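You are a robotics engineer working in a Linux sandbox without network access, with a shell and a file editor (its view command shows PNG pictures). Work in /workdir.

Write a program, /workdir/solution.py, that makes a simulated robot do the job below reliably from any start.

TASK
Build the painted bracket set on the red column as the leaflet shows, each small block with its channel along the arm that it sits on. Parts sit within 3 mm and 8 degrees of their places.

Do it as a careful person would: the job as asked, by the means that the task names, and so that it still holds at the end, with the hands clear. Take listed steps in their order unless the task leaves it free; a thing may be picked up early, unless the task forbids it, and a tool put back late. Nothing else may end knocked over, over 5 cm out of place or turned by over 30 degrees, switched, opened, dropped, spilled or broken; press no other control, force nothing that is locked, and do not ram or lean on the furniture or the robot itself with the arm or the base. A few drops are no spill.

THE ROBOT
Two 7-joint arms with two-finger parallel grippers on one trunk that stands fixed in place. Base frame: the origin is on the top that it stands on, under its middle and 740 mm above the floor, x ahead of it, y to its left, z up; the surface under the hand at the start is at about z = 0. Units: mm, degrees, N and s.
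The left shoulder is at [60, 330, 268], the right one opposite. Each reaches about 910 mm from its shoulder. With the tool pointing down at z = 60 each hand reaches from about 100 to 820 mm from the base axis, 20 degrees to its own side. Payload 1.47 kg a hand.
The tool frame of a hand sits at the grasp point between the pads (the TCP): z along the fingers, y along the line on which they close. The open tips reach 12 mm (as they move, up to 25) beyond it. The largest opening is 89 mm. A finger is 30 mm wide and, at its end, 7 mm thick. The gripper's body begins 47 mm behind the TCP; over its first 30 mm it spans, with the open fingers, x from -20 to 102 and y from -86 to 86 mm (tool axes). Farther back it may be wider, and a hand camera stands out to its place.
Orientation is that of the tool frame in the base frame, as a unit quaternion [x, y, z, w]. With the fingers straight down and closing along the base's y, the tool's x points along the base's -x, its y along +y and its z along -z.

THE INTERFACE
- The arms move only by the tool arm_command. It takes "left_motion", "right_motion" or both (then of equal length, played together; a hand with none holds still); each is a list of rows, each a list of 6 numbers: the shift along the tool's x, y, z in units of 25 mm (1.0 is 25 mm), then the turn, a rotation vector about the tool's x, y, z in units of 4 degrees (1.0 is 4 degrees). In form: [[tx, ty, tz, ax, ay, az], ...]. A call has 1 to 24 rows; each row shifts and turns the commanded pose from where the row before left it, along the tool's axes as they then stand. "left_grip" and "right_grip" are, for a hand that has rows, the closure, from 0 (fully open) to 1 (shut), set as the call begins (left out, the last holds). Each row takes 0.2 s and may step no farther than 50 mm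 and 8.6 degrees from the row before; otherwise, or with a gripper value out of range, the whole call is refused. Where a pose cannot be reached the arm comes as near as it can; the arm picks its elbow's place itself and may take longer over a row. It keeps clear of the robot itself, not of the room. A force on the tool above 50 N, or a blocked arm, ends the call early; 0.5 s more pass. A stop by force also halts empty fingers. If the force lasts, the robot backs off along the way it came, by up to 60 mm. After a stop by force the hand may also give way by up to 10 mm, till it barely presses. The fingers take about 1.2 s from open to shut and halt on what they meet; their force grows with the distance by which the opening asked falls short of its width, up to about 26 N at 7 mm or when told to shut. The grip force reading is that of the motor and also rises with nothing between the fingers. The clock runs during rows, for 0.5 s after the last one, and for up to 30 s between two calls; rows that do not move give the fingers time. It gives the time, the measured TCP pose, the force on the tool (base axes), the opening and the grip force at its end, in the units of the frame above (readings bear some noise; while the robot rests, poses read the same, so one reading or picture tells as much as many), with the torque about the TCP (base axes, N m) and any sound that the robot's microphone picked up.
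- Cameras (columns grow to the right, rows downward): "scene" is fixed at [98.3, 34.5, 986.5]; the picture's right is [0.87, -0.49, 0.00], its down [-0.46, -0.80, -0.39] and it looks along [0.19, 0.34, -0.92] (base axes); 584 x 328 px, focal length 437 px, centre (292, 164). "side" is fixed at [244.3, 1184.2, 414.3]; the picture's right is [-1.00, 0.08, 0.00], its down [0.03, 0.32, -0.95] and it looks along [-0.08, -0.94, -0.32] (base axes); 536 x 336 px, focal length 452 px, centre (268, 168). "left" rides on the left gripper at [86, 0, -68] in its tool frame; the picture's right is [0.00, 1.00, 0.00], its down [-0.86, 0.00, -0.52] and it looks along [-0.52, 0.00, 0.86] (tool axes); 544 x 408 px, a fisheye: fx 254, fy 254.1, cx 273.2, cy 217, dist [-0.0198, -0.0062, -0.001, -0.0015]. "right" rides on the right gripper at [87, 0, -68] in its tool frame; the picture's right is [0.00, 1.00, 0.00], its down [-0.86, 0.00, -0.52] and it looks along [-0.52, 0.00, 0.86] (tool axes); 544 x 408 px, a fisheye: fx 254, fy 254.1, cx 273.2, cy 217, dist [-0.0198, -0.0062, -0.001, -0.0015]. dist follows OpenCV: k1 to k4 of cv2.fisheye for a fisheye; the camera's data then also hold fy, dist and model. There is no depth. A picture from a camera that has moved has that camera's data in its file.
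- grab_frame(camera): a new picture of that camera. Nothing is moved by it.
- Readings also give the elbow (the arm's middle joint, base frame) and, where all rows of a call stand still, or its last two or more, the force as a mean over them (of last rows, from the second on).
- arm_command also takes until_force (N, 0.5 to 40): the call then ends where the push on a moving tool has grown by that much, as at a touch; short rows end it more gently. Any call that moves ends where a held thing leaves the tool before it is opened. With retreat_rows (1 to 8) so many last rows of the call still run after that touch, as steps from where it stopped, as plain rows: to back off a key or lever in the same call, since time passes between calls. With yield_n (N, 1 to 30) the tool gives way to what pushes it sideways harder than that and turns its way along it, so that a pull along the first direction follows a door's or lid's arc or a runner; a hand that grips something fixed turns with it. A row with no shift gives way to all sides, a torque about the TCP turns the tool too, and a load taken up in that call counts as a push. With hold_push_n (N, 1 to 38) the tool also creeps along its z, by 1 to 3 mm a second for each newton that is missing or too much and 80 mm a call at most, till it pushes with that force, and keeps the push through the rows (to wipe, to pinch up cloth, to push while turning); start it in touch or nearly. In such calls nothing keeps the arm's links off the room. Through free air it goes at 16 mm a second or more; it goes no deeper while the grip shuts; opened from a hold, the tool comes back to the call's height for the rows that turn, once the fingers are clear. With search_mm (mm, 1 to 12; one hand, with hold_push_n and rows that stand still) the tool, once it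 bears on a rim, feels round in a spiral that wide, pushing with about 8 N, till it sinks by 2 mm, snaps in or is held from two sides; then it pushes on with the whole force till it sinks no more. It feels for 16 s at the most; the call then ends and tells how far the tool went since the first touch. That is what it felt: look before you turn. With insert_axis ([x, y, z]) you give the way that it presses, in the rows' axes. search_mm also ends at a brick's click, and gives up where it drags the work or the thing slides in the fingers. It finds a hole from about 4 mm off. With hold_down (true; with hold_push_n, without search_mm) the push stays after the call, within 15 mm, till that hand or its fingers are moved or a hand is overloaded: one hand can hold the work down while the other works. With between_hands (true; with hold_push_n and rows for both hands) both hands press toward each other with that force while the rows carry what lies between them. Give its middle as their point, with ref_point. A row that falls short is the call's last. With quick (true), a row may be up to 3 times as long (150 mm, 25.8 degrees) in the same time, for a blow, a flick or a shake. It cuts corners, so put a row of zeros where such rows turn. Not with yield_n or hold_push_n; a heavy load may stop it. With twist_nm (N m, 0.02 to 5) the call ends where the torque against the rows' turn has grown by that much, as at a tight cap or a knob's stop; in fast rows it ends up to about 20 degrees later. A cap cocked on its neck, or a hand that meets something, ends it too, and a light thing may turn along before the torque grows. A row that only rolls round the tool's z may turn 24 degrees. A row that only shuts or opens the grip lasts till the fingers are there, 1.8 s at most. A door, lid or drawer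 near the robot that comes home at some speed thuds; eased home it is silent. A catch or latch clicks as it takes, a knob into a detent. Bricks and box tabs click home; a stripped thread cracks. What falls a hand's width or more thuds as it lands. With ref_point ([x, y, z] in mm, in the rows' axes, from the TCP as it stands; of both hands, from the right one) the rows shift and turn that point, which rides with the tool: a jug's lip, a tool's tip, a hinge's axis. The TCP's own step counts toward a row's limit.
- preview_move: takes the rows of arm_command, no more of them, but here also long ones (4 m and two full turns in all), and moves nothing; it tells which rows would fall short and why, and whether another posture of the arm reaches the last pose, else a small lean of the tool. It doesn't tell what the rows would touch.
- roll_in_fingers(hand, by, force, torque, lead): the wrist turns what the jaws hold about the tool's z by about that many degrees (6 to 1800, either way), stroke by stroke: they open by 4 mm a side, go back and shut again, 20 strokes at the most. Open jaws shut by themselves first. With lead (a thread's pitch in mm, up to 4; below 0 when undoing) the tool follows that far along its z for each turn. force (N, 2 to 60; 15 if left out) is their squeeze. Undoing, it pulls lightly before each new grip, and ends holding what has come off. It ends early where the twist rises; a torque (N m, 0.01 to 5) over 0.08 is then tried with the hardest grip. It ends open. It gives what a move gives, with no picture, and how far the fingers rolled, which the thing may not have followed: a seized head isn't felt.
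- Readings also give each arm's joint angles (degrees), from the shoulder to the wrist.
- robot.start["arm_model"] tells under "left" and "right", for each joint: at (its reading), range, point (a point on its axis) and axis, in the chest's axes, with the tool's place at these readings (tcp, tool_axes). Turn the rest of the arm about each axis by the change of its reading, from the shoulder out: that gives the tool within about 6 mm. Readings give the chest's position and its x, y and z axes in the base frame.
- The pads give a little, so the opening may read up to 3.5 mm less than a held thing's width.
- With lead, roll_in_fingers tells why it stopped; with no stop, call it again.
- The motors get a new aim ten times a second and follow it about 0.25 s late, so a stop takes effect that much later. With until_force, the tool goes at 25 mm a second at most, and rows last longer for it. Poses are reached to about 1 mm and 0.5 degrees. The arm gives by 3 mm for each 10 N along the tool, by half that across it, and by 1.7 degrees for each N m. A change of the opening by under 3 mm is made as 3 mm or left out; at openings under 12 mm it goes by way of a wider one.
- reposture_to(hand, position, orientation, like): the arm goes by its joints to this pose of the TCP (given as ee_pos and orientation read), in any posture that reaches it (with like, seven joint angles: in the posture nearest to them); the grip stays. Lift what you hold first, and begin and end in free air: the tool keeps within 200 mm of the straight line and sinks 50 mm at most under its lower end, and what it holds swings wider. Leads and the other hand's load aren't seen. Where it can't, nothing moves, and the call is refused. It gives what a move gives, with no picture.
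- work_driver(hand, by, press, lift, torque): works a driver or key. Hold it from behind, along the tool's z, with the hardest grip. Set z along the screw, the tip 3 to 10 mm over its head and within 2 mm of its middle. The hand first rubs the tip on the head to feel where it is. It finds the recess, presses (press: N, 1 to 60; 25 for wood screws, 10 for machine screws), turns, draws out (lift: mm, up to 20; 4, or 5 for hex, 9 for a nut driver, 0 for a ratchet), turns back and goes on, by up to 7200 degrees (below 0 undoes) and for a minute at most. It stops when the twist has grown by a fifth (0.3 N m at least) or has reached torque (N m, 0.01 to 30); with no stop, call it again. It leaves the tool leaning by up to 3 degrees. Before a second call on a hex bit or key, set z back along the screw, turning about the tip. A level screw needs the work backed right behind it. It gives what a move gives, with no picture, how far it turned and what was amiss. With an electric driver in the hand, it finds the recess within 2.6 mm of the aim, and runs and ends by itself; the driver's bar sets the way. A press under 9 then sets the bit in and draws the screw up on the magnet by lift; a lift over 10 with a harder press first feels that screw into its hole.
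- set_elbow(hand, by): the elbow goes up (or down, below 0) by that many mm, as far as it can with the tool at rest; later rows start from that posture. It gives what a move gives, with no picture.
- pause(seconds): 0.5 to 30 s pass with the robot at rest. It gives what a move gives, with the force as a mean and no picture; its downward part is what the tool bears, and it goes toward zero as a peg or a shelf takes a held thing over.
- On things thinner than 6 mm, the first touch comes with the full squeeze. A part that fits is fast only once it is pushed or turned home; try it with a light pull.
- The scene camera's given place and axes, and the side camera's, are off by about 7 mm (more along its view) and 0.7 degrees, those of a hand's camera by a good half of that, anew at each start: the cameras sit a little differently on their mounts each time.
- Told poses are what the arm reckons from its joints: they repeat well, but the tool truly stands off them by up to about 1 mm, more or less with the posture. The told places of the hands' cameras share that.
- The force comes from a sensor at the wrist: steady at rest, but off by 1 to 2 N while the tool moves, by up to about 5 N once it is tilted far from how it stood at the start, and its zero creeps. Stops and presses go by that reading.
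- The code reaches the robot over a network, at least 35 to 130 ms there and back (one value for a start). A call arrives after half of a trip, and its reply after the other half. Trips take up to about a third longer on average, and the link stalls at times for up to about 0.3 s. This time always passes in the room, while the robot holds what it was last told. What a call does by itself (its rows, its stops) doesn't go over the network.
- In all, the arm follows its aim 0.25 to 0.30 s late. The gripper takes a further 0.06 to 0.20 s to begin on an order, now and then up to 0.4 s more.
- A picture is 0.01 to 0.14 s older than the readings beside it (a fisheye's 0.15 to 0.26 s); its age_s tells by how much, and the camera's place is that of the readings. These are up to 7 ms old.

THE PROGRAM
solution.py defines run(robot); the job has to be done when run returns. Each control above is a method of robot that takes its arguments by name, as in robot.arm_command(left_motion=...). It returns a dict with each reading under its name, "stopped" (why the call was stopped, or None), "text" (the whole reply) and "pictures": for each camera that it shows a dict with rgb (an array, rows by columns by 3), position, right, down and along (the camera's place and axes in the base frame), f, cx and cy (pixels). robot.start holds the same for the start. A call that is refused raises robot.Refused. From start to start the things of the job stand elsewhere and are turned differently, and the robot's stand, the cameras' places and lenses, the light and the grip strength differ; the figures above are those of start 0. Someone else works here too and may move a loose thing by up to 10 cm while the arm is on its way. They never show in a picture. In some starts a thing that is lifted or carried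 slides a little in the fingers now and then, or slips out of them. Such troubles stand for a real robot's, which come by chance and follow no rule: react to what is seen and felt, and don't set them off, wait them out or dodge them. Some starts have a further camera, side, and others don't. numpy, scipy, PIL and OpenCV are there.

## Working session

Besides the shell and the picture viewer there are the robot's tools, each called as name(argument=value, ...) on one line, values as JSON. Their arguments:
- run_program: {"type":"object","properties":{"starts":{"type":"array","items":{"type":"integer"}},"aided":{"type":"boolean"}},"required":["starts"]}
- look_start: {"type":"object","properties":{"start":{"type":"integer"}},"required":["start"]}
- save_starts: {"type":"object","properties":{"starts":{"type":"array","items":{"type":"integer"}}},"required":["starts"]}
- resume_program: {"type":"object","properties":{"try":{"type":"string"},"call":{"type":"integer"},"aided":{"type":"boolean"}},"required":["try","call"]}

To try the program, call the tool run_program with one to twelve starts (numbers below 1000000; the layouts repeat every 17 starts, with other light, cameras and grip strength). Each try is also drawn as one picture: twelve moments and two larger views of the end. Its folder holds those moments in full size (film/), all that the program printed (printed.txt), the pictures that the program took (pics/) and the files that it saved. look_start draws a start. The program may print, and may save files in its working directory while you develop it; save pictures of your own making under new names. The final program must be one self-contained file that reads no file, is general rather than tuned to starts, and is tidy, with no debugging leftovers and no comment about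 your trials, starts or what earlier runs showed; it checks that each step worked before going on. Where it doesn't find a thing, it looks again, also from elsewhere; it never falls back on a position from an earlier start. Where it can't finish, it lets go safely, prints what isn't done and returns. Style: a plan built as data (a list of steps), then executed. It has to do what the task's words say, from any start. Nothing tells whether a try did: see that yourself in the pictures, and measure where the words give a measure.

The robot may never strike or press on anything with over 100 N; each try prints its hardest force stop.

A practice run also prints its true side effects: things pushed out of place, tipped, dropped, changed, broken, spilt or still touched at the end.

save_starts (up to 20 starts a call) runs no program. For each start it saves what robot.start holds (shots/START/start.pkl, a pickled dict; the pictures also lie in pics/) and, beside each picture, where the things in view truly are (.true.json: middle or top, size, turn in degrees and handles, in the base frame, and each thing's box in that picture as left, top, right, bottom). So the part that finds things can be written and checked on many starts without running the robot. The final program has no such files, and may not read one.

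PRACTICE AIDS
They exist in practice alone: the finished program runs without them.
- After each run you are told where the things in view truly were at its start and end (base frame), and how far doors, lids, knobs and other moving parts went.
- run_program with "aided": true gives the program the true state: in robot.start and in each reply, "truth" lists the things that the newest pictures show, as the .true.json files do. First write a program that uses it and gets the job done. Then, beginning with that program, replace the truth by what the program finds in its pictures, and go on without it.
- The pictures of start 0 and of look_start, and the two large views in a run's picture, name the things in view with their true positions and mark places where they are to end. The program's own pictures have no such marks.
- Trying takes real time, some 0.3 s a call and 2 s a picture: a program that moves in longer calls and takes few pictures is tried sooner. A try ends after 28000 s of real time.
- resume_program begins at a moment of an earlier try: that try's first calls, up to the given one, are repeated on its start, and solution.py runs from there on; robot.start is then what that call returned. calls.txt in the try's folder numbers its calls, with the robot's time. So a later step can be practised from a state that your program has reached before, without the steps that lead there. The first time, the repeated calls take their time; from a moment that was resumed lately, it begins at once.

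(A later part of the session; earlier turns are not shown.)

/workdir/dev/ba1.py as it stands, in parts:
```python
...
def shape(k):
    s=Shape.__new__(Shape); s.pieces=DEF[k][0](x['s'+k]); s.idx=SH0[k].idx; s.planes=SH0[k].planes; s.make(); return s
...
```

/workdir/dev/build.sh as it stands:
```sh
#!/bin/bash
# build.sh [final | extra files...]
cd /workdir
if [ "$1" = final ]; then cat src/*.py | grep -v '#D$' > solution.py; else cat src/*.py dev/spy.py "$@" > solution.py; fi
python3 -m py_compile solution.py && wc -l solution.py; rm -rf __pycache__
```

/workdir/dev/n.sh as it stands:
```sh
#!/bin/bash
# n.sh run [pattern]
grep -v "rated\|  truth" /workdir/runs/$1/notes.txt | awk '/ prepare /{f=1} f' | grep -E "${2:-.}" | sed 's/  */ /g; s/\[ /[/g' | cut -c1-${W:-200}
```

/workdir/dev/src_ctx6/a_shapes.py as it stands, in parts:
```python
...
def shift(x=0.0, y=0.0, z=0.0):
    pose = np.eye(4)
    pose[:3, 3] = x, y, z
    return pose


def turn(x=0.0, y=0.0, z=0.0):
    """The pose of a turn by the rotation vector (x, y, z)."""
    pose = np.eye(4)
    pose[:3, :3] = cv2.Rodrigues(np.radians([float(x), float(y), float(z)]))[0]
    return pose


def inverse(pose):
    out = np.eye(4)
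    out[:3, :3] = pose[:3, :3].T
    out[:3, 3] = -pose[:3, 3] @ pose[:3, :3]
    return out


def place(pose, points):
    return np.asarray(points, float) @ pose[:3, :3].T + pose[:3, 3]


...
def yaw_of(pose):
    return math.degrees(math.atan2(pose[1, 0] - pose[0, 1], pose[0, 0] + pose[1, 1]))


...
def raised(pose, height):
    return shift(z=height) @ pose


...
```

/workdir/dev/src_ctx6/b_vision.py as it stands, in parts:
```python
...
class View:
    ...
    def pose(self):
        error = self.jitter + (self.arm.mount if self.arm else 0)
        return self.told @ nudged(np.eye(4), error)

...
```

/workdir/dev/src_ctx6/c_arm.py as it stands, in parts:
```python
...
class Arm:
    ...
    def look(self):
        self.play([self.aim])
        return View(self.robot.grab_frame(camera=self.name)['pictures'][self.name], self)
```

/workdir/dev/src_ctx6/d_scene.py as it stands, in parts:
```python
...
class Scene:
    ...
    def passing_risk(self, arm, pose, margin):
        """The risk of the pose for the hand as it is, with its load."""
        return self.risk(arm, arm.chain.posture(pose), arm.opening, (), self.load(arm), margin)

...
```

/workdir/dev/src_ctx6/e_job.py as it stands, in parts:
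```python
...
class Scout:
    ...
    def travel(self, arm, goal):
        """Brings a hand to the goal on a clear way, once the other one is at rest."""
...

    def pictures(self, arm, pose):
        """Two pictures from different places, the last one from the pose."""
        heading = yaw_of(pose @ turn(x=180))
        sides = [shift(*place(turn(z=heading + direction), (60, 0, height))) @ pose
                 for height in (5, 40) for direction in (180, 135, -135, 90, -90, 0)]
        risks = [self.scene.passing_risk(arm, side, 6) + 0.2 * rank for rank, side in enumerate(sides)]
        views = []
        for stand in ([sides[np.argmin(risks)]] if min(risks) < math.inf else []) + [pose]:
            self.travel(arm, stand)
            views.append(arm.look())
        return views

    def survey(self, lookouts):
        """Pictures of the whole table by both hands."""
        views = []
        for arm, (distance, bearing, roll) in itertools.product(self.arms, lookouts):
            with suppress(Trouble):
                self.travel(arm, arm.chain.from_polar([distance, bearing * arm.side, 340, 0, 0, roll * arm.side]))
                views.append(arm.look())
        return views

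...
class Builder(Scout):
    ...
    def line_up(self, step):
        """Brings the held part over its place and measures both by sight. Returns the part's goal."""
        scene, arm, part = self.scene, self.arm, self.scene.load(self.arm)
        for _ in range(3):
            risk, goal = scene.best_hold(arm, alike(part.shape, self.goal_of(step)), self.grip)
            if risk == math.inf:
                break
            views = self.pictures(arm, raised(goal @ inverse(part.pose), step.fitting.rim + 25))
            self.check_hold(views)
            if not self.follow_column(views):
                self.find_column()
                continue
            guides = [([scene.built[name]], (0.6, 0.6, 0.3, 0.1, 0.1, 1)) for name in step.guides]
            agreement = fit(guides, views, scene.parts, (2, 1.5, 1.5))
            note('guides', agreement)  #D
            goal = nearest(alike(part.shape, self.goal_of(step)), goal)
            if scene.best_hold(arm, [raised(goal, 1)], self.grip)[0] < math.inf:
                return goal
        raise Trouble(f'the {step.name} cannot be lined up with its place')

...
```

```bash
cd /workdir && python3 - <<'EOF'
p='src/e_job.py'; s=open(p).read()
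old=s[s.index("    def pictures("):s.index("    def survey(")]
new='''    def pictures(self, arm, pose, directions=(180,)):
        """Pictures from beside the pose, about in these directions from the camera's side, and from the pose."""
        heading, stands = yaw_of(pose @ turn(x=180)), []
        for direction in directions:
            sides = [shift(*place(turn(z=heading + direction + change), (60, 0, height))) @ pose
                     for height in (5, 40) for change in (0, -45, 45, -90, 90, 180)]
            risks = [self.scene.passing_risk(arm, side, 6) + 0.2 * rank for rank, side in enumerate(sides)]
            if min(risks) < math.inf:
                stands.append(sides[np.argmin(risks)])
        views = []
        for stand in stands + [pose]:
            self.travel(arm, stand)
            views.append(arm.look())
        return views

'''
s=s.replace(old,new)
s=s.replace('''            views = self.pictures(arm, raised(goal @ inverse(part.pose), step.fitting.rim + 25))
''','''            above = raised(goal @ inverse(part.pose), step.fitting.rim + 25)
            views = self.pictures(arm, above, (180,) if part.shape.colour == 'gold' else (135, -135))
''')
open(p,'w').write(s)
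EOF
dev/build.sh
```

```text
1938 solution.py
```

run_program(starts=[80,81,82,83,84,85,86,88,92,96,100,101], aided=true)

```text
start 80: the program ran to its end; ended at 1149 s after 840 calls; force stops 0; side effects: none; picture: runs/025_start80/film.png
truly, at the start (base frame, mm): column plinth middle [274.0, 9.0, 69.0], turned 113.0 degrees; large cap block middle [350.0, -194.0, 18.0], turned -63.0 degrees; short green arm middle [310.0, 250.0, 17.0], turned -90.0 degrees; short blue arm middle [419.0, 204.0, 17.0], turned -64.0 degrees; small block middle [210.0, 160.0, 11.0], turned 73.0 degrees; small block middle [570.0, -320.0, 11.0], turned 68.0 degrees; small block middle [447.0, -281.0, 11.0], turned 58.0 degrees; small block middle [441.0, -220.0, 11.0], turned -147.0 degrees; long green arm middle [114.0, 72.0, 23.0], turned -73.0 degrees; long blue arm middle [438.0, 14.0, 23.0], turned 73.0 degrees; small block middle [371.0, -289.0, 11.0], turned 136.0 degrees; small block middle [84.0, -227.0, 11.0], turned 176.0 degrees; small block middle [221.0, -118.0, 11.0], turned -14.0 degrees; small block middle [224.0, -251.0, 11.0], turned 84.0 degrees; leaflet middle [605.0, 46.0, 133.0], turned -91.0 degrees; marble slab middle [338.0, -485.0, 89.0], turned -90.0 degrees
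truly, at the end (base frame, mm): column plinth middle [274.0, 9.0, 69.0], turned 113.0 degrees; large cap block middle [274.0, 9.0, 143.0], turned 23.0 degrees; short green arm middle [274.0, 9.0, 163.0], turned -67.0 degrees; short blue arm middle [274.0, 9.0, 163.0], turned 22.0 degrees; small block middle [294.0, -37.0, 183.0], turned -67.0 degrees; small block middle [358.0, 43.0, 221.0], turned 22.0 degrees; small block middle [192.0, -25.0, 221.0], turned -157.0 degrees; small block middle [321.0, 28.0, 183.0], turned -157.0 degrees; long green arm middle [275.0, 9.0, 195.0], turned -67.0 degrees; long blue arm middle [275.0, 9.0, 195.0], turned -157.0 degrees; small block middle [309.0, -74.0, 221.0], turned 112.0 degrees; small block middle [240.0, 92.0, 222.0], turned 112.0 degrees; small block middle [255.0, 55.0, 183.0], turned -67.0 degrees; small block middle [228.0, -10.0, 183.0], turned 23.0 degrees; carved bracket middle [244.0, -545.0, 46.0], turned -180.0 degrees; carved bracket middle [244.0, -505.0, 46.0], turned -180.0 degrees
The bracket set is built.
calls 841 pictures 103 cpu 71

start 81: the program ran to its end; ended at 1248 s after 908 calls; force stops 0; side effects: none; picture: runs/025_start81/film.png
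truly, at the start (base frame, mm): column plinth middle [333.0, 15.0, 69.0], turned -6.0 degrees; large cap block middle [342.0, -115.0, 18.0], turned 53.0 degrees; short green arm middle [76.0, 117.0, 17.0], turned -72.0 degrees; short blue arm middle [459.0, 321.0, 17.0], turned 128.0 degrees; small block middle [411.0, -206.0, 11.0], turned -12.0 degrees; small block middle [170.0, -186.0, 11.0], turned 68.0 degrees; small block middle [212.0, -320.0, 11.0], turned -67.0 degrees; small block middle [377.0, -279.0, 11.0], turned -115.0 degrees; long green arm middle [182.0, 9.0, 23.0], turned 66.0 degrees; long blue arm middle [304.0, 262.0, 23.0], turned 145.0 degrees; small block middle [232.0, -201.0, 11.0], turned 32.0 degrees; small block middle [453.0, 106.0, 11.0], turned -30.0 degrees; small block middle [386.0, -346.0, 11.0], turned 157.0 degrees; small block middle [472.0, -298.0, 11.0], turned 139.0 degrees; leaflet middle [602.0, 0.0, 133.0], turned -90.0 degrees; marble slab middle [338.0, -485.0, 89.0], turned -90.0 degrees
truly, at the end (base frame, mm): column plinth middle [333.0, 15.0, 69.0], turned -6.0 degrees; large cap block middle [333.0, 15.0, 143.0], turned 84.0 degrees; short green arm middle [333.0, 15.0, 163.0], turned -96.0 degrees; short blue arm middle [333.0, 15.0, 163.0], turned 174.0 degrees; small block middle [328.0, -35.0, 183.0], turned -96.0 degrees; small block middle [383.0, 10.0, 183.0], turned -6.0 degrees; small block middle [324.0, -75.0, 221.0], turned -96.0 degrees; small block middle [343.0, 105.0, 221.0], turned -96.0 degrees; long green arm middle [333.0, 15.0, 195.0], turned 84.0 degrees; long blue arm middle [333.0, 15.0, 195.0], turned -6.0 degrees; small block middle [283.0, 20.0, 183.0], turned 174.0 degrees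; small block middle [339.0, 65.0, 183.0], turned -96.0 degrees; small block middle [244.0, 24.0, 221.0], turned 174.0 degrees; small block middle [423.0, 6.0, 221.0], turned 174.0 degrees; carved bracket middle [244.0, -545.0, 46.0], turned -180.0 degrees; carved bracket middle [244.0, -505.0, 46.0], turned -180.0 degrees
Setback at the upper block 2: the small block is no longer in its place
The bracket set is built.
calls 909 pictures 114 cpu 106

start 82: the program ran to its end; ended at 1252 s after 947 calls; force stops 0; side effects: none; picture: runs/025_start82/film.png
truly, at the start (base frame, mm): column plinth middle [375.0, 150.0, 69.0], turned -133.0 degrees; large cap block middle [154.0, -1.0, 18.0], turned -126.0 degrees; short green arm middle [314.0, 405.0, 17.0], turned -87.0 degrees; short blue arm middle [345.0, 298.0, 17.0], turned -169.0 degrees; small block middle [255.0, -23.0, 11.0], turned 92.0 degrees; small block middle [118.0, -161.0, 11.0], turned -66.0 degrees; small block middle [324.0, -146.0, 11.0], turned 169.0 degrees; small block middle [445.0, 354.0, 11.0], turned 176.0 degrees; long green arm middle [188.0, 261.0, 23.0], turned 60.0 degrees; long blue arm middle [367.0, 509.0, 23.0], turned -7.0 degrees; small block middle [153.0, 126.0, 11.0], turned -90.0 degrees; small block middle [421.0, -46.0, 11.0], turned 146.0 degrees; small block middle [492.0, -140.0, 11.0], turned -98.0 degrees; small block middle [151.0, -80.0, 11.0], turned 71.0 degrees; leaflet middle [609.0, 205.0, 133.0], turned -88.0 degrees; marble slab middle [338.0, -285.0, 89.0], turned -90.0 degrees
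truly, at the end (base frame, mm): column plinth middle [289.0, 114.0, 69.0], turned -134.0 degrees; large cap block middle [289.0, 114.0, 143.0], turned -134.0 degrees; short green arm middle [289.0, 114.0, 163.0], turned 46.0 degrees; short blue arm middle [289.0, 114.0, 163.0], turned 136.0 degrees; small block middle [254.0, 78.0, 183.0], turned -135.0 degrees; small block middle [225.0, 177.0, 221.0], turned -45.0 degrees; small block middle [353.0, 178.0, 221.0], turned 46.0 degrees; small block middle [227.0, 49.0, 221.0], turned -134.0 degrees; long green arm middle [290.0, 114.0, 195.0], turned -134.0 degrees; long blue arm middle [289.0, 114.0, 195.0], turned 136.0 degrees; small block middle [324.0, 149.0, 183.0], turned 45.0 degrees; small block middle [254.0, 148.0, 183.0], turned 136.0 degrees; small block middle [354.0, 51.0, 221.0], turned 135.0 degrees; small block middle [325.0, 78.0, 183.0], turned -44.0 degrees; grooved post middle [225.0, -733.0, 9.0], turned 87.0 degrees; grooved post middle [286.0, -733.0, 9.0], turned 93.0 degrees
Setback at the long green arm: the left arm did not arrive: stopped in row 1 (left hand): the held thing left the tool; the commanded pose is now the measured one
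The bracket set is built.
calls 948 pictures 120 cpu 106

start 83: the program ran to its end; ended at 1035 s after 827 calls; force stops 0; side effects: none; picture: runs/025_start83/film.png
truly, at the start (base frame, mm): column plinth middle [328.0, 400.0, 69.0], turned -90.0 degrees; large cap block middle [376.0, 236.0, 18.0], turned -153.0 degrees; short green arm middle [465.0, 704.0, 17.0], turned -100.0 degrees; short blue arm middle [24.0, 519.0, 17.0], turned 97.0 degrees; small block middle [431.0, 442.0, 11.0], turned -72.0 degrees; small block middle [474.0, 43.0, 11.0], turned -54.0 degrees; small block middle [289.0, 297.0, 11.0], turned 80.0 degrees; small block middle [207.0, 364.0, 11.0], turned 114.0 degrees; long green arm middle [223.0, 512.0, 23.0], turned -95.0 degrees; long blue arm middle [345.0, 584.0, 23.0], turned -122.0 degrees; small block middle [236.0, 235.0, 11.0], turned 174.0 degrees; small block middle [146.0, 165.0, 11.0], turned 15.0 degrees; small block middle [295.0, 87.0, 11.0], turned 142.0 degrees; small block middle [301.0, 172.0, 11.0], turned -32.0 degrees; marble slab middle [338.0, -85.0, 89.0], turned -90.0 degrees; carved bracket middle [244.0, -25.0, 46.0], turned 180.0 degrees
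truly, at the end (base frame, mm): column plinth middle [328.0, 400.0, 69.0], turned -90.0 degrees; large cap block middle [328.0, 400.0, 143.0], turned -91.0 degrees; short green arm middle [328.0, 400.0, 163.0], turned -91.0 degrees; short blue arm middle [328.0, 400.0, 163.0], turned -1.0 degrees; small block middle [278.0, 401.0, 183.0], turned -1.0 degrees; small block middle [417.0, 399.0, 221.0], turned -1.0 degrees; small block middle [329.0, 451.0, 183.0], turned -91.0 degrees; small block middle [327.0, 350.0, 183.0], turned 89.0 degrees; long green arm middle [328.0, 401.0, 195.0], turned -91.0 degrees; long blue arm middle [328.0, 401.0, 195.0], turned -1.0 degrees; small block middle [378.0, 400.0, 183.0], turned 179.0 degrees; small block middle [326.0, 311.0, 221.0], turned 89.0 degrees; small block middle [237.0, 402.0, 221.0], turned 179.0 degrees; small block middle [330.0, 491.0, 221.0], turned 89.0 degrees; grooved post middle [225.0, -533.0, 9.0], turned 87.0 degrees; grooved post middle [286.0, -533.0, 9.0], turned 93.0 degrees
The bracket set is built.
calls 828 pictures 103 cpu 77

start 84: the program ran to its end; ended at 1028 s after 800 calls; force stops 0; side effects: none; picture: runs/025_start84/film.png
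truly, at the start (base frame, mm): column plinth middle [328.0, 350.0, 69.0], turned -90.0 degrees; large cap block middle [399.0, 45.0, 18.0], turned 2.0 degrees; short green arm middle [289.0, 588.0, 17.0], turned -92.0 degrees; short blue arm middle [442.0, 466.0, 17.0], turned 90.0 degrees; small block middle [321.0, 467.0, 11.0], turned -105.0 degrees; small block middle [183.0, 265.0, 11.0], turned 90.0 degrees; small block middle [190.0, 392.0, 11.0], turned -101.0 degrees; small block middle [451.0, -41.0, 11.0], turned -75.0 degrees; long green arm middle [161.0, 524.0, 23.0], turned -32.0 degrees; long blue arm middle [383.0, 536.0, 23.0], turned -86.0 degrees; small block middle [316.0, 184.0, 11.0], turned -19.0 degrees; small block middle [435.0, 297.0, 11.0], turned -81.0 degrees; small block middle [349.0, 247.0, 11.0], turned 171.0 degrees; small block middle [232.0, 48.0, 11.0], turned -6.0 degrees; marble slab middle [338.0, -135.0, 89.0], turned -90.0 degrees; carved bracket middle [244.0, -75.0, 46.0], turned -180.0 degrees
truly, at the end (base frame, mm): column plinth middle [328.0, 350.0, 69.0], turned -90.0 degrees; large cap block middle [328.0, 350.0, 143.0], turned -91.0 degrees; short green arm middle [328.0, 350.0, 163.0], turned -91.0 degrees; short blue arm middle [328.0, 350.0, 163.0], turned -1.0 degrees; small block middle [327.0, 300.0, 183.0], turned 89.0 degrees; small block middle [327.0, 260.0, 221.0], turned -90.0 degrees; small block middle [378.0, 349.0, 183.0], turned -1.0 degrees; small block middle [418.0, 349.0, 221.0], turned 179.0 degrees; long green arm middle [328.0, 350.0, 195.0], turned -91.0 degrees; long blue arm middle [328.0, 350.0, 195.0], turned 179.0 degrees; small block middle [329.0, 440.0, 221.0], turned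 89.0 degrees; small block middle [278.0, 351.0, 183.0], turned -1.0 degrees; small block middle [329.0, 400.0, 183.0], turned -91.0 degrees; small block middle [237.0, 351.0, 221.0], turned -1.0 degrees; grooved post middle [225.0, -583.0, 9.0], turned 87.0 degrees; grooved post middle [286.0, -583.0, 9.0], turned 93.0 degrees
The bracket set is built.
calls 801 pictures 104 cpu 134

start 85: the program ran to its end; ended at 984 s after 791 calls; force stops 0; side effects: none; picture: runs/025_start85/film.png
truly, at the start (base frame, mm): column plinth middle [328.0, 400.0, 69.0], turned -90.0 degrees; large cap block middle [395.0, 194.0, 18.0], turned -87.0 degrees; short green arm middle [453.0, 441.0, 17.0], turned -69.0 degrees; short blue arm middle [390.0, 550.0, 17.0], turned 95.0 degrees; small block middle [395.0, 257.0, 11.0], turned -81.0 degrees; small block middle [166.0, 129.0, 11.0], turned -93.0 degrees; small block middle [293.0, 259.0, 11.0], turned 43.0 degrees; small block middle [222.0, 112.0, 11.0], turned -45.0 degrees; long green arm middle [136.0, 506.0, 23.0], turned 61.0 degrees; long blue arm middle [168.0, 644.0, 23.0], turned 175.0 degrees; small block middle [192.0, 333.0, 11.0], turned 178.0 degrees; small block middle [320.0, 191.0, 11.0], turned 45.0 degrees; small block middle [288.0, 103.0, 11.0], turned 100.0 degrees; small block middle [469.0, 161.0, 11.0], turned 6.0 degrees; marble slab middle [338.0, -85.0, 89.0], turned -90.0 degrees; leaflet middle [610.0, 383.0, 133.0], turned -90.0 degrees
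truly, at the end (base frame, mm): column plinth middle [328.0, 400.0, 69.0], turned -90.0 degrees; large cap block middle [328.0, 400.0, 143.0], turned -90.0 degrees; short green arm middle [328.0, 400.0, 163.0], turned 90.0 degrees; short blue arm middle [328.0, 400.0, 163.0], turned -180.0 degrees; small block middle [278.0, 399.0, 183.0], turned 0.0 degrees; small block middle [418.0, 400.0, 221.0], turned 180.0 degrees; small block middle [328.0, 450.0, 183.0], turned 90.0 degrees; small block middle [238.0, 399.0, 222.0], turned 0.0 degrees; long green arm middle [328.0, 399.0, 195.0], turned 90.0 degrees; long blue arm middle [328.0, 400.0, 195.0], turned 0.0 degrees; small block middle [328.0, 350.0, 183.0], turned 90.0 degrees; small block middle [378.0, 400.0, 183.0], turned 0.0 degrees; small block middle [328.0, 309.0, 221.0], turned 90.0 degrees; small block middle [328.0, 489.0, 222.0], turned -90.0 degrees; grooved post middle [225.0, -533.0, 9.0], turned 87.0 degrees; grooved post middle [286.0, -533.0, 9.0], turned 93.0 degrees
The bracket set is built.
calls 792 pictures 103 cpu 75

start 86: the program ran to its end; ended at 991 s after 787 calls; force stops 0; side effects: none; picture: runs/025_start86/film.png
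truly, at the start (base frame, mm): column plinth middle [324.0, 486.0, 69.0], turned -92.0 degrees; large cap block middle [355.0, 337.0, 18.0], turned 56.0 degrees; short green arm middle [209.0, 447.0, 17.0], turned 76.0 degrees; short blue arm middle [442.0, 679.0, 17.0], turned 43.0 degrees; small block middle [432.0, 532.0, 11.0], turned -112.0 degrees; small block middle [378.0, 255.0, 11.0], turned 123.0 degrees; small block middle [123.0, 464.0, 11.0], turned 155.0 degrees; small block middle [119.0, 178.0, 11.0], turned 122.0 degrees; long green arm middle [135.0, 628.0, 23.0], turned 138.0 degrees; long blue arm middle [331.0, 776.0, 23.0], turned -96.0 degrees; small block middle [430.0, 370.0, 11.0], turned 106.0 degrees; small block middle [143.0, 252.0, 11.0], turned 77.0 degrees; small block middle [376.0, 197.0, 11.0], turned -94.0 degrees; small block middle [474.0, 199.0, 11.0], turned 2.0 degrees; marble slab middle [338.0, 15.0, 89.0], turned -90.0 degrees; carved panel middle [292.0, 15.0, 25.0], turned -90.0 degrees
truly, at the end (base frame, mm): column plinth middle [324.0, 486.0, 69.0], turned -92.0 degrees; large cap block middle [324.0, 486.0, 143.0], turned -2.0 degrees; short green arm middle [324.0, 486.0, 163.0], turned 88.0 degrees; short blue arm middle [324.0, 486.0, 163.0], turned 178.0 degrees; small block middle [327.0, 536.0, 183.0], turned 88.0 degrees; small block middle [374.0, 484.0, 183.0], turned 178.0 degrees; small block middle [274.0, 488.0, 183.0], turned 178.0 degrees; small block middle [414.0, 482.0, 221.0], turned -2.0 degrees; long green arm middle [325.0, 486.0, 195.0], turned 88.0 degrees; long blue arm middle [324.0, 486.0, 195.0], turned 178.0 degrees; small block middle [323.0, 436.0, 183.0], turned 88.0 degrees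; small block middle [321.0, 396.0, 221.0], turned 88.0 degrees; small block middle [328.0, 576.0, 221.0], turned -92.0 degrees; small block middle [235.0, 490.0, 221.0], turned -3.0 degrees; grooved post middle [225.0, -433.0, 9.0], turned 87.0 degrees
The bracket set is built.
calls 788 pictures 103 cpu 66

start 88: the program ran to its end; ended at 1254 s after 892 calls; force stops 0; side effects: none; picture: runs/025_start88/film.png
truly, at the start (base frame, mm): column plinth middle [408.0, -78.0, 69.0], turned -168.0 degrees; large cap block middle [254.0, 19.0, 18.0], turned 57.0 degrees; short green arm middle [164.0, 179.0, 17.0], turned 106.0 degrees; short blue arm middle [418.0, 179.0, 17.0], turned 73.0 degrees; small block middle [155.0, 69.0, 11.0], turned -111.0 degrees; small block middle [304.0, -340.0, 11.0], turned -169.0 degrees; small block middle [262.0, -82.0, 11.0], turned 110.0 degrees; small block middle [245.0, -173.0, 11.0], turned -59.0 degrees; long green arm middle [271.0, 210.0, 23.0], turned 74.0 degrees; long blue arm middle [353.0, 203.0, 23.0], turned -89.0 degrees; small block middle [203.0, -73.0, 11.0], turned 39.0 degrees; small block middle [339.0, -247.0, 11.0], turned 64.0 degrees; small block middle [107.0, -11.0, 11.0], turned 145.0 degrees; small block middle [444.0, -235.0, 11.0], turned 19.0 degrees; leaflet middle [612.0, 1.0, 133.0], turned -90.0 degrees; carved bracket middle [244.0, -425.0, 46.0], turned -180.0 degrees
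truly, at the end (base frame, mm): column plinth middle [408.0, -78.0, 69.0], turned -168.0 degrees; large cap block middle [408.0, -78.0, 143.0], turned 12.0 degrees; short green arm middle [408.0, -78.0, 163.0], turned -78.0 degrees; short blue arm middle [408.0, -78.0, 163.0], turned 12.0 degrees; small block middle [320.0, -97.0, 221.0], turned -168.0 degrees; small block middle [427.0, -167.0, 221.0], turned -78.0 degrees; small block middle [398.0, -29.0, 183.0], turned 102.0 degrees; small block middle [457.0, -68.0, 183.0], turned -168.0 degrees; long green arm middle [408.0, -78.0, 195.0], turned 102.0 degrees; long blue arm middle [408.0, -78.0, 195.0], turned -168.0 degrees; small block middle [390.0, 10.0, 221.0], turned -78.0 degrees; small block middle [359.0, -88.0, 183.0], turned 12.0 degrees; small block middle [496.0, -60.0, 221.0], turned 12.0 degrees; small block middle [418.0, -127.0, 183.0], turned -78.0 degrees; carved bracket middle [244.0, -545.0, 46.0], turned -180.0 degrees; carved bracket middle [244.0, -505.0, 46.0], turned -180.0 degrees
Setback at the short green arm: the short green arm is no longer in its place
The bracket set is built.
calls 893 pictures 111 cpu 112

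start 92: the program ran to its end; ended at 1038 s after 823 calls; force stops 0; side effects: none; picture: runs/025_start92/film.png
truly, at the start (base frame, mm): column plinth middle [322.0, 501.0, 69.0], turned -107.0 degrees; large cap block middle [505.0, 278.0, 18.0], turned 147.0 degrees; short green arm middle [251.0, 679.0, 17.0], turned 104.0 degrees; short blue arm middle [465.0, 626.0, 17.0], turned -92.0 degrees; small block middle [101.0, 483.0, 11.0], turned 71.0 degrees; small block middle [325.0, 293.0, 11.0], turned 27.0 degrees; small block middle [156.0, 279.0, 11.0], turned 148.0 degrees; small block middle [159.0, 375.0, 11.0], turned 145.0 degrees; long green arm middle [84.0, 645.0, 23.0], turned -123.0 degrees; long blue arm middle [385.0, 703.0, 23.0], turned -106.0 degrees; small block middle [263.0, 371.0, 11.0], turned 2.0 degrees; small block middle [194.0, 556.0, 11.0], turned 9.0 degrees; small block middle [406.0, 221.0, 11.0], turned 159.0 degrees; small block middle [287.0, 157.0, 11.0], turned -40.0 degrees; marble slab middle [338.0, 15.0, 89.0], turned -90.0 degrees; carved bracket middle [244.0, 75.0, 46.0], turned 180.0 degrees
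truly, at the end (base frame, mm): column plinth middle [322.0, 501.0, 69.0], turned -107.0 degrees; large cap block middle [323.0, 501.0, 143.0], turned 163.0 degrees; short green arm middle [323.0, 501.0, 163.0], turned 72.0 degrees; short blue arm middle [323.0, 501.0, 163.0], turned -17.0 degrees; small block middle [350.0, 587.0, 221.0], turned -107.0 degrees; small block middle [371.0, 486.0, 183.0], turned -17.0 degrees; small block middle [296.0, 415.0, 221.0], turned -108.0 degrees; small block middle [338.0, 548.0, 183.0], turned 73.0 degrees; long green arm middle [323.0, 501.0, 195.0], turned -107.0 degrees; long blue arm middle [323.0, 501.0, 195.0], turned -17.0 degrees; small block middle [308.0, 453.0, 183.0], turned 72.0 degrees; small block middle [276.0, 516.0, 183.0], turned -17.0 degrees; small block middle [237.0, 528.0, 221.0], turned -17.0 degrees; small block middle [409.0, 475.0, 221.0], turned -17.0 degrees; grooved post middle [225.0, -433.0, 9.0], turned 87.0 degrees
The bracket set is built.
calls 824 pictures 105 cpu 78

start 96: the program ran to its end; ended at 1001 s after 755 calls; force stops 0; side effects: none; picture: runs/025_start96/film.png
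truly, at the start (base frame, mm): column plinth middle [282.0, 394.0, 69.0], turned -94.0 degrees; large cap block middle [383.0, 256.0, 18.0], turned -102.0 degrees; short green arm middle [153.0, 632.0, 17.0], turned 145.0 degrees; short blue arm middle [418.0, 647.0, 17.0], turned -81.0 degrees; small block middle [432.0, 397.0, 11.0], turned -99.0 degrees; small block middle [108.0, 428.0, 11.0], turned -83.0 degrees; small block middle [410.0, 71.0, 11.0], turned 97.0 degrees; small block middle [410.0, 160.0, 11.0], turned -38.0 degrees; long green arm middle [174.0, 529.0, 23.0], turned 15.0 degrees; long blue arm middle [331.0, 635.0, 23.0], turned -100.0 degrees; small block middle [107.0, 197.0, 11.0], turned -92.0 degrees; small block middle [232.0, 198.0, 11.0], turned -67.0 degrees; small block middle [466.0, 273.0, 11.0], turned 43.0 degrees; small block middle [166.0, 216.0, 11.0], turned -111.0 degrees; marble slab middle [338.0, -85.0, 89.0], turned -90.0 degrees; carved bracket middle [244.0, -25.0, 46.0], turned -180.0 degrees
truly, at the end (base frame, mm): column plinth middle [282.0, 394.0, 69.0], turned -94.0 degrees; large cap block middle [282.0, 394.0, 143.0], turned -4.0 degrees; short green arm middle [282.0, 395.0, 163.0], turned -94.0 degrees; short blue arm middle [282.0, 394.0, 163.0], turned -4.0 degrees; small block middle [286.0, 444.0, 183.0], turned 86.0 degrees; small block middle [279.0, 345.0, 183.0], turned -94.0 degrees; small block middle [372.0, 388.0, 221.0], turned 176.0 degrees; small block middle [192.0, 401.0, 221.0], turned -4.0 degrees; long green arm middle [282.0, 395.0, 195.0], turned 86.0 degrees; long blue arm middle [282.0, 394.0, 195.0], turned -4.0 degrees; small block middle [276.0, 305.0, 221.0], turned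 86.0 degrees; small block middle [233.0, 398.0, 183.0], turned -4.0 degrees; small block middle [289.0, 485.0, 221.0], turned -94.0 degrees; small block middle [332.0, 391.0, 183.0], turned 176.0 degrees; grooved post middle [225.0, -533.0, 9.0], turned 87.0 degrees; grooved post middle [286.0, -533.0, 9.0], turned 93.0 degrees
The bracket set is built.
calls 756 pictures 100 cpu 70

start 100: the program ran to its end; ended at 997 s after 794 calls; force stops 0; side effects: none; picture: runs/025_start100/film.png
truly, at the start (base frame, mm): column plinth middle [328.0, 400.0, 69.0], turned -90.0 degrees; large cap block middle [376.0, 236.0, 18.0], turned -153.0 degrees; short green arm middle [465.0, 704.0, 17.0], turned -100.0 degrees; short blue arm middle [24.0, 519.0, 17.0], turned 97.0 degrees; small block middle [431.0, 442.0, 11.0], turned -72.0 degrees; small block middle [474.0, 43.0, 11.0], turned -54.0 degrees; small block middle [289.0, 297.0, 11.0], turned 80.0 degrees; small block middle [207.0, 364.0, 11.0], turned 114.0 degrees; long green arm middle [223.0, 512.0, 23.0], turned -95.0 degrees; long blue arm middle [345.0, 584.0, 23.0], turned -122.0 degrees; small block middle [236.0, 235.0, 11.0], turned 174.0 degrees; small block middle [146.0, 165.0, 11.0], turned 15.0 degrees; small block middle [295.0, 87.0, 11.0], turned 142.0 degrees; small block middle [301.0, 172.0, 11.0], turned -32.0 degrees; marble slab middle [338.0, -85.0, 89.0], turned -90.0 degrees; carved panel middle [292.0, -85.0, 25.0], turned -90.0 degrees
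truly, at the end (base frame, mm): column plinth middle [328.0, 400.0, 69.0], turned -90.0 degrees; large cap block middle [328.0, 400.0, 143.0], turned -180.0 degrees; short green arm middle [328.0, 400.0, 163.0], turned -90.0 degrees; short blue arm middle [328.0, 400.0, 163.0], turned 1.0 degrees; small block middle [277.0, 399.0, 183.0], turned -180.0 degrees; small block middle [417.0, 400.0, 221.0], turned 0.0 degrees; small block middle [327.0, 450.0, 183.0], turned 90.0 degrees; small block middle [328.0, 350.0, 183.0], turned 90.0 degrees; long green arm middle [328.0, 399.0, 195.0], turned -89.0 degrees; long blue arm middle [327.0, 399.0, 195.0], turned 1.0 degrees; small block middle [378.0, 400.0, 183.0], turned -180.0 degrees; small block middle [329.0, 309.0, 221.0], turned 90.0 degrees; small block middle [238.0, 399.0, 221.0], turned -179.0 degrees; small block middle [327.0, 489.0, 221.0], turned -89.0 degrees; grooved post middle [225.0, -533.0, 9.0], turned 87.0 degrees; grooved post middle [286.0, -533.0, 9.0], turned 93.0 degrees
The bracket set is built.
calls 795 pictures 103 cpu 77

start 101: the program ran to its end; ended at 1223 s after 895 calls; force stops 0; side effects: none; picture: runs/025_start101/film.png
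truly, at the start (base frame, mm): column plinth middle [328.0, 350.0, 69.0], turned -90.0 degrees; large cap block middle [399.0, 45.0, 18.0], turned 2.0 degrees; short green arm middle [290.0, 588.0, 17.0], turned -92.0 degrees; short blue arm middle [442.0, 466.0, 17.0], turned 89.0 degrees; small block middle [321.0, 467.0, 11.0], turned -105.0 degrees; small block middle [183.0, 265.0, 11.0], turned 90.0 degrees; small block middle [190.0, 392.0, 11.0], turned -101.0 degrees; small block middle [451.0, -41.0, 11.0], turned -75.0 degrees; long green arm middle [161.0, 524.0, 23.0], turned -32.0 degrees; long blue arm middle [384.0, 536.0, 23.0], turned -86.0 degrees; small block middle [316.0, 184.0, 11.0], turned -19.0 degrees; small block middle [435.0, 297.0, 11.0], turned -81.0 degrees; small block middle [349.0, 246.0, 11.0], turned 171.0 degrees; small block middle [232.0, 48.0, 11.0], turned -6.0 degrees; marble slab middle [338.0, -135.0, 89.0], turned -90.0 degrees; carved bracket middle [244.0, -75.0, 46.0], turned 180.0 degrees
truly, at the end (base frame, mm): column plinth middle [328.0, 350.0, 69.0], turned -90.0 degrees; large cap block middle [328.0, 350.0, 143.0], turned 178.0 degrees; short green arm middle [328.0, 350.0, 163.0], turned -92.0 degrees; short blue arm middle [328.0, 350.0, 163.0], turned 178.0 degrees; small block middle [327.0, 300.0, 183.0], turned -91.0 degrees; small block middle [325.0, 260.0, 221.0], turned -92.0 degrees; small block middle [377.0, 349.0, 183.0], turned -2.0 degrees; small block middle [418.0, 347.0, 221.0], turned -1.0 degrees; long green arm middle [328.0, 350.0, 195.0], turned -92.0 degrees; long blue arm middle [327.0, 350.0, 195.0], turned 178.0 degrees; small block middle [330.0, 440.0, 221.0], turned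 89.0 degrees; small block middle [277.0, 351.0, 183.0], turned 179.0 degrees; small block middle [329.0, 400.0, 183.0], turned -91.0 degrees; small block middle [238.0, 352.0, 221.0], turned -2.0 degrees; grooved post middle [225.0, -583.0, 9.0], turned 87.0 degrees; grooved post middle [286.0, -583.0, 9.0], turned 93.0 degrees
Setback at the upper block 4: the upper block 4 does not sit in its place
The bracket set is built.
calls 896 pictures 119 cpu 160
```

```bash
cd /workdir && python3 dev/stat.py 025; echo; W=170 dev/n.sh 025_start82 'column [0-9]|PRINT|lump|true near|rescue|=====' | head -24; echo; W=200 dev/n.sh 025_start101 | awk '/===== upper block 4/{f=1} f' | grep -v confirm | head -40
```

```text
cap block 12 first 12 retries []
    min agree 0.88 max err [0.6 0.5 0.6 0.4 0.4 0.4] rms [0.31 0.22 0.37 0.19 0.17 0.19] guides min [0.84] med [0.875] col min 0.38
short green arm 12 first 12 retries []
    min agree 0.83 max err [0.8 0.9 1.4 0.6 0.6 0.4] rms [0.3  0.43 0.58 0.25 0.26 0.18] guides min [0.86] med [0.945] col min 0.84
short blue arm 12 first 12 retries []
    min agree 0.89 max err [0.5 0.7 0.8 0.3 0.5 0.4] rms [0.3  0.3  0.37 0.14 0.26 0.21] guides min [0.87 0.77] med [0.94  0.875] col min 0.82
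lower block 48 first 45 retries [('101', [6.1, 0.5]), ('80', [5.2, 7.2, 0.8]), ('83', [5.9, 6.0, 6.2, 6.7, 0.8])]
    min agree 0.79 max err [1.3 1.  1.3 2.3 1.5 0.4] rms [0.43 0.39 0.69 0.62 0.46 0.2 ] guides min [0.64] med [0.89] col min 0.76
long green arm 12 first 12 retries []
    min agree 0.83 max err [0.8 0.6 1.6 0.4 0.4 0.3] rms [0.5  0.38 0.97 0.19 0.22 0.16] guides min [0.82 0.56] med [0.93  0.865] col min 0.75
long blue arm 12 first 12 retries []
    min agree 0.86 max err [0.8 0.6 1.4 0.8 0.3 0.3] rms [0.49 0.32 0.82 0.28 0.17 0.13] guides min [0.87 0.37 0.81] med [0.94 0.96 0.88] col min 0.82
upper block 49 first 45 retries [('84', [5.7, -0.4]), ('88', [3.9, -1.5]), ('88', [3.8, -2.4]), ('96', [3.6, -1.1])]
    min agree 0.17 max err [1.2 1.2 2.7 1.1 1.1 0.6] rms [0.51 0.55 0.62 0.47 0.46 0.24] guides min [0.7] med [0.88] col min 0.69

[131 t174] ===== cap block right 0.10 True [153.85 -0.89 0.27] [342.24 74.08 31.88 0.02 0.03 -110.28]
[160 t228] column 0.38 [-0.5 0.1 0.8 -0. 0. 0.12]
[183 t260] column 0.38 [0.29 -0.32 -0.08 0. -0. 0.13]
[183 t260] column 0.97 [0.01 -0. 0.01 -0. -0. -0. ]
[197 t283] column 0.86 [-0.1 -0.51 0.07 0. -0.03 -0.05]
[222 t317] ===== short green arm left 0.50 True [314.34 405.21 0.15] [265.22 16.47 41.65 -0.01 -0.04 76.26]
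[254 t358] column 0.95 [-0.18 0.68 -0.28 -0.07 -0.01 0.07]
[278 t390] ===== short blue arm right 0.10 True [345.09 296.96 -0.41] [673.06 67.5 41.1 -0.01 0.01 -56.96]
[311 t432] column 0.91 [0.06 -1.16 0.37 0.02 -0.05 0.09]
[338 t470] ===== lower block 1 right 0.90 True [152.59 125.44 0.03] [464.75 78.51 28. 0.05 0.01 -167.92]
[362 t498] column 0.89 [0.14 0.2 -0.25 0.05 0.03 -0.2 ]
[383 t524] ===== lower block 2 left 0.00 True [254.38 -23.98 0.69] [403.84 -61.23 28.66 0.01 -0.02 -116.53]
[413 t567] column 0.90 [-0.13 0.49 -0.31 -0. 0.04 0.22]
[434 t593] ===== lower block 3 left 0.00 True [421.51 -46.51 0.27] [521.96 -46.16 28.24 0.01 -0. 12.45]
[458 t617] column 0.90 [0.21 0.02 0.12 -0. -0.06 -0.17]
[479 t643] ===== lower block 4 left 0.00 True [150.51 -80.01 0.11] [419.89 -77.55 28.08 -0.05 0.01 148.74]
[503 t673] column 0.91 [0.3 -0.05 0.19 0.07 0.02 -0.06]
[524 t697] ===== long green arm left 7.70 True [187.13 261.02 -0.91] [145.69 -22.83 42.45 -0.06 35.02 83.21]
[540 t716] PRINT Setback at the long green arm: the left arm did not arrive: stopped in row 1 (left hand): the held thing left the tool; the commanded pose is now the mea
[561 t740] column 0.93 [0.03 0.56 -0.65 -0.02 0.01 -0.26]
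[561 t740] lump green [185.28 294.82 15.82] 61.00 0.89 [long green arm [180.96 294.64 8. ] 89.93 -1.32 False]
[561 t740] true near long green arm [181.00 294.00 9.00] 63.00 90
[561 t740] ===== rescue long green arm left 18.60 [180.96 294.64 8. ] 89.93 90.00 [152.72 10.85 28.14 0.08 -35.18 -127.61]
[628 t850] ===== long green arm left 0.00 True [285.31 -55.23 -1.1 ] [446.28 -59.68 37.9 -0.01 -0. 59.85]

[730 t994] ===== upper block 4 left 2.00 True [451.36 -41.41 0.07] [539.9 -43.47 28.05 0.01 -0.01 58.33]
[743 t1012] gripped 29.90 [0.04 -0.44 0.31 -0.08 -0.25 -0.13]
[754 t1024] hold 0.80 0.80 steady [-2.47 0.28 0.01 -0.02 0.06 0.01]
[754 t1024] true held [1.44 -0.05 -0.39] tilt 2 mine 0.02
[754 t1024] column 0.82 [0.8 0.26 0.69 -0.08 0.04 0.27]
[754 t1024] guides [0.89]
[763 t1038] down [0 0] [0.08 -0.1 2.39 -0.09 -0.1 0.1 ] [1.90 -1.40 1.60] True
[765 t1041] text arm_command [heard: thud]
[773 t1048] after upper block 4 0.17 0.17 0.00 [-1.16 -0.69 2.69 0.96 -0.19 0.28] to column [0.13 0.4 2.98 -0.79 -0.19 0.28]
[773 t1048] PRINT Setback at the upper block 4: the upper block 4 does not sit in its place
[811 t1096] column 0.76 [-0.86 -0.12 -0.79 0.01 0. -0.19]
[811 t1096] after upper block 3 0.96 0.96 1.00 [0.28 -0.21 0.51 0.12 0.33 -0. ] to column [-1.28 0.17 1.93 0.08 -0.69 -0.01]
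[811 t1096] after upper block 2 0.92 0.92 1.00 [0.11 -0.43 0.18 -0.15 0.05 0.02] to column [-0.25 -1.25 1.24 0.41 0.34 0.02]
[811 t1096] after upper block 1 0.94 0.94 1.00 [0.41 0.01 0.51 0.25 -0.36 0.29] to column [0.2 -1.75 0.98 0.01 -0.07 0.29]
[829 t1121] lump gold [439.47 450.1 13.46] 61.00 0.95 [small block [440.16 450.17 10.37] 0.00 -0.13 True]
[829 t1121] true near small block [440.00 450.00 11.00] -166.00 0
[829 t1121] ===== upper block 4 left 6.50 True [440.16 450.17 -0.13] [399.57 18.25 30.53 0. 12. 85.27]
[842 t1157] gripped 29.90 [0.24 0.4 0.09 -0.06 0.19 0.04]
[853 t1171] hold 0.90 0.90 steady [-0.03 0.25 0. -0.02 0. 0.09]
[853 t1171] true held [0.09 -0.11 0.23] tilt 0 mine 0.16
[853 t1171] column 0.87 [-0.29 -0.31 0.3 0.02 -0. -0.03]
[853 t1171] guides [0.97]
[865 t1189] down [0 0] [0.58 -0.02 -0.88 0. 0.01 -0.1 ] [1.90 -1.00 2.40] True
[875 t1198] after upper block 4 0.93 0.93 1.00 [0.01 -0.31 -0. 0.75 -0.1 -0.03] to column [-1.03 -0.02 -0.01 -0.54 -0.29 -0.03]
[890 t1215] column 0.87 [0.07 0.28 -0.1 -0.02 -0.07 -0.33]
[890 t1215] after upper block 4 0.96 0.96 1.00 [0.36 -0.34 0.44 0.29 -0.17 0.2 ] to column [-1.41 0. 0.42 -0.1 -0.27 0.19]
[890 t1215] after upper block 3 0.95 0.95 1.00 [0.29 -0.11 0.76 0.1 0.07 -0.07] to column [-1.33 0.07 1.88 0.1 -0.51 -0.07]
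[890 t1215] after upper block 2 0.97 0.97 1.00 [-0.05 -0.46 0.26 0.03 0.36 -0.02] to column [-0.28 -1.11 1.33 0.8 0.17 -0.03]
[890 t1215] after upper block 1 0.94 0.94 1.00 [0.32 0.02 0.75 0.39 -0.35 0.48] to column [0.21 -1.68 1.21 0.09 -0.21 0.48]
[895 t1222] PRINT The bracket set is built.
```

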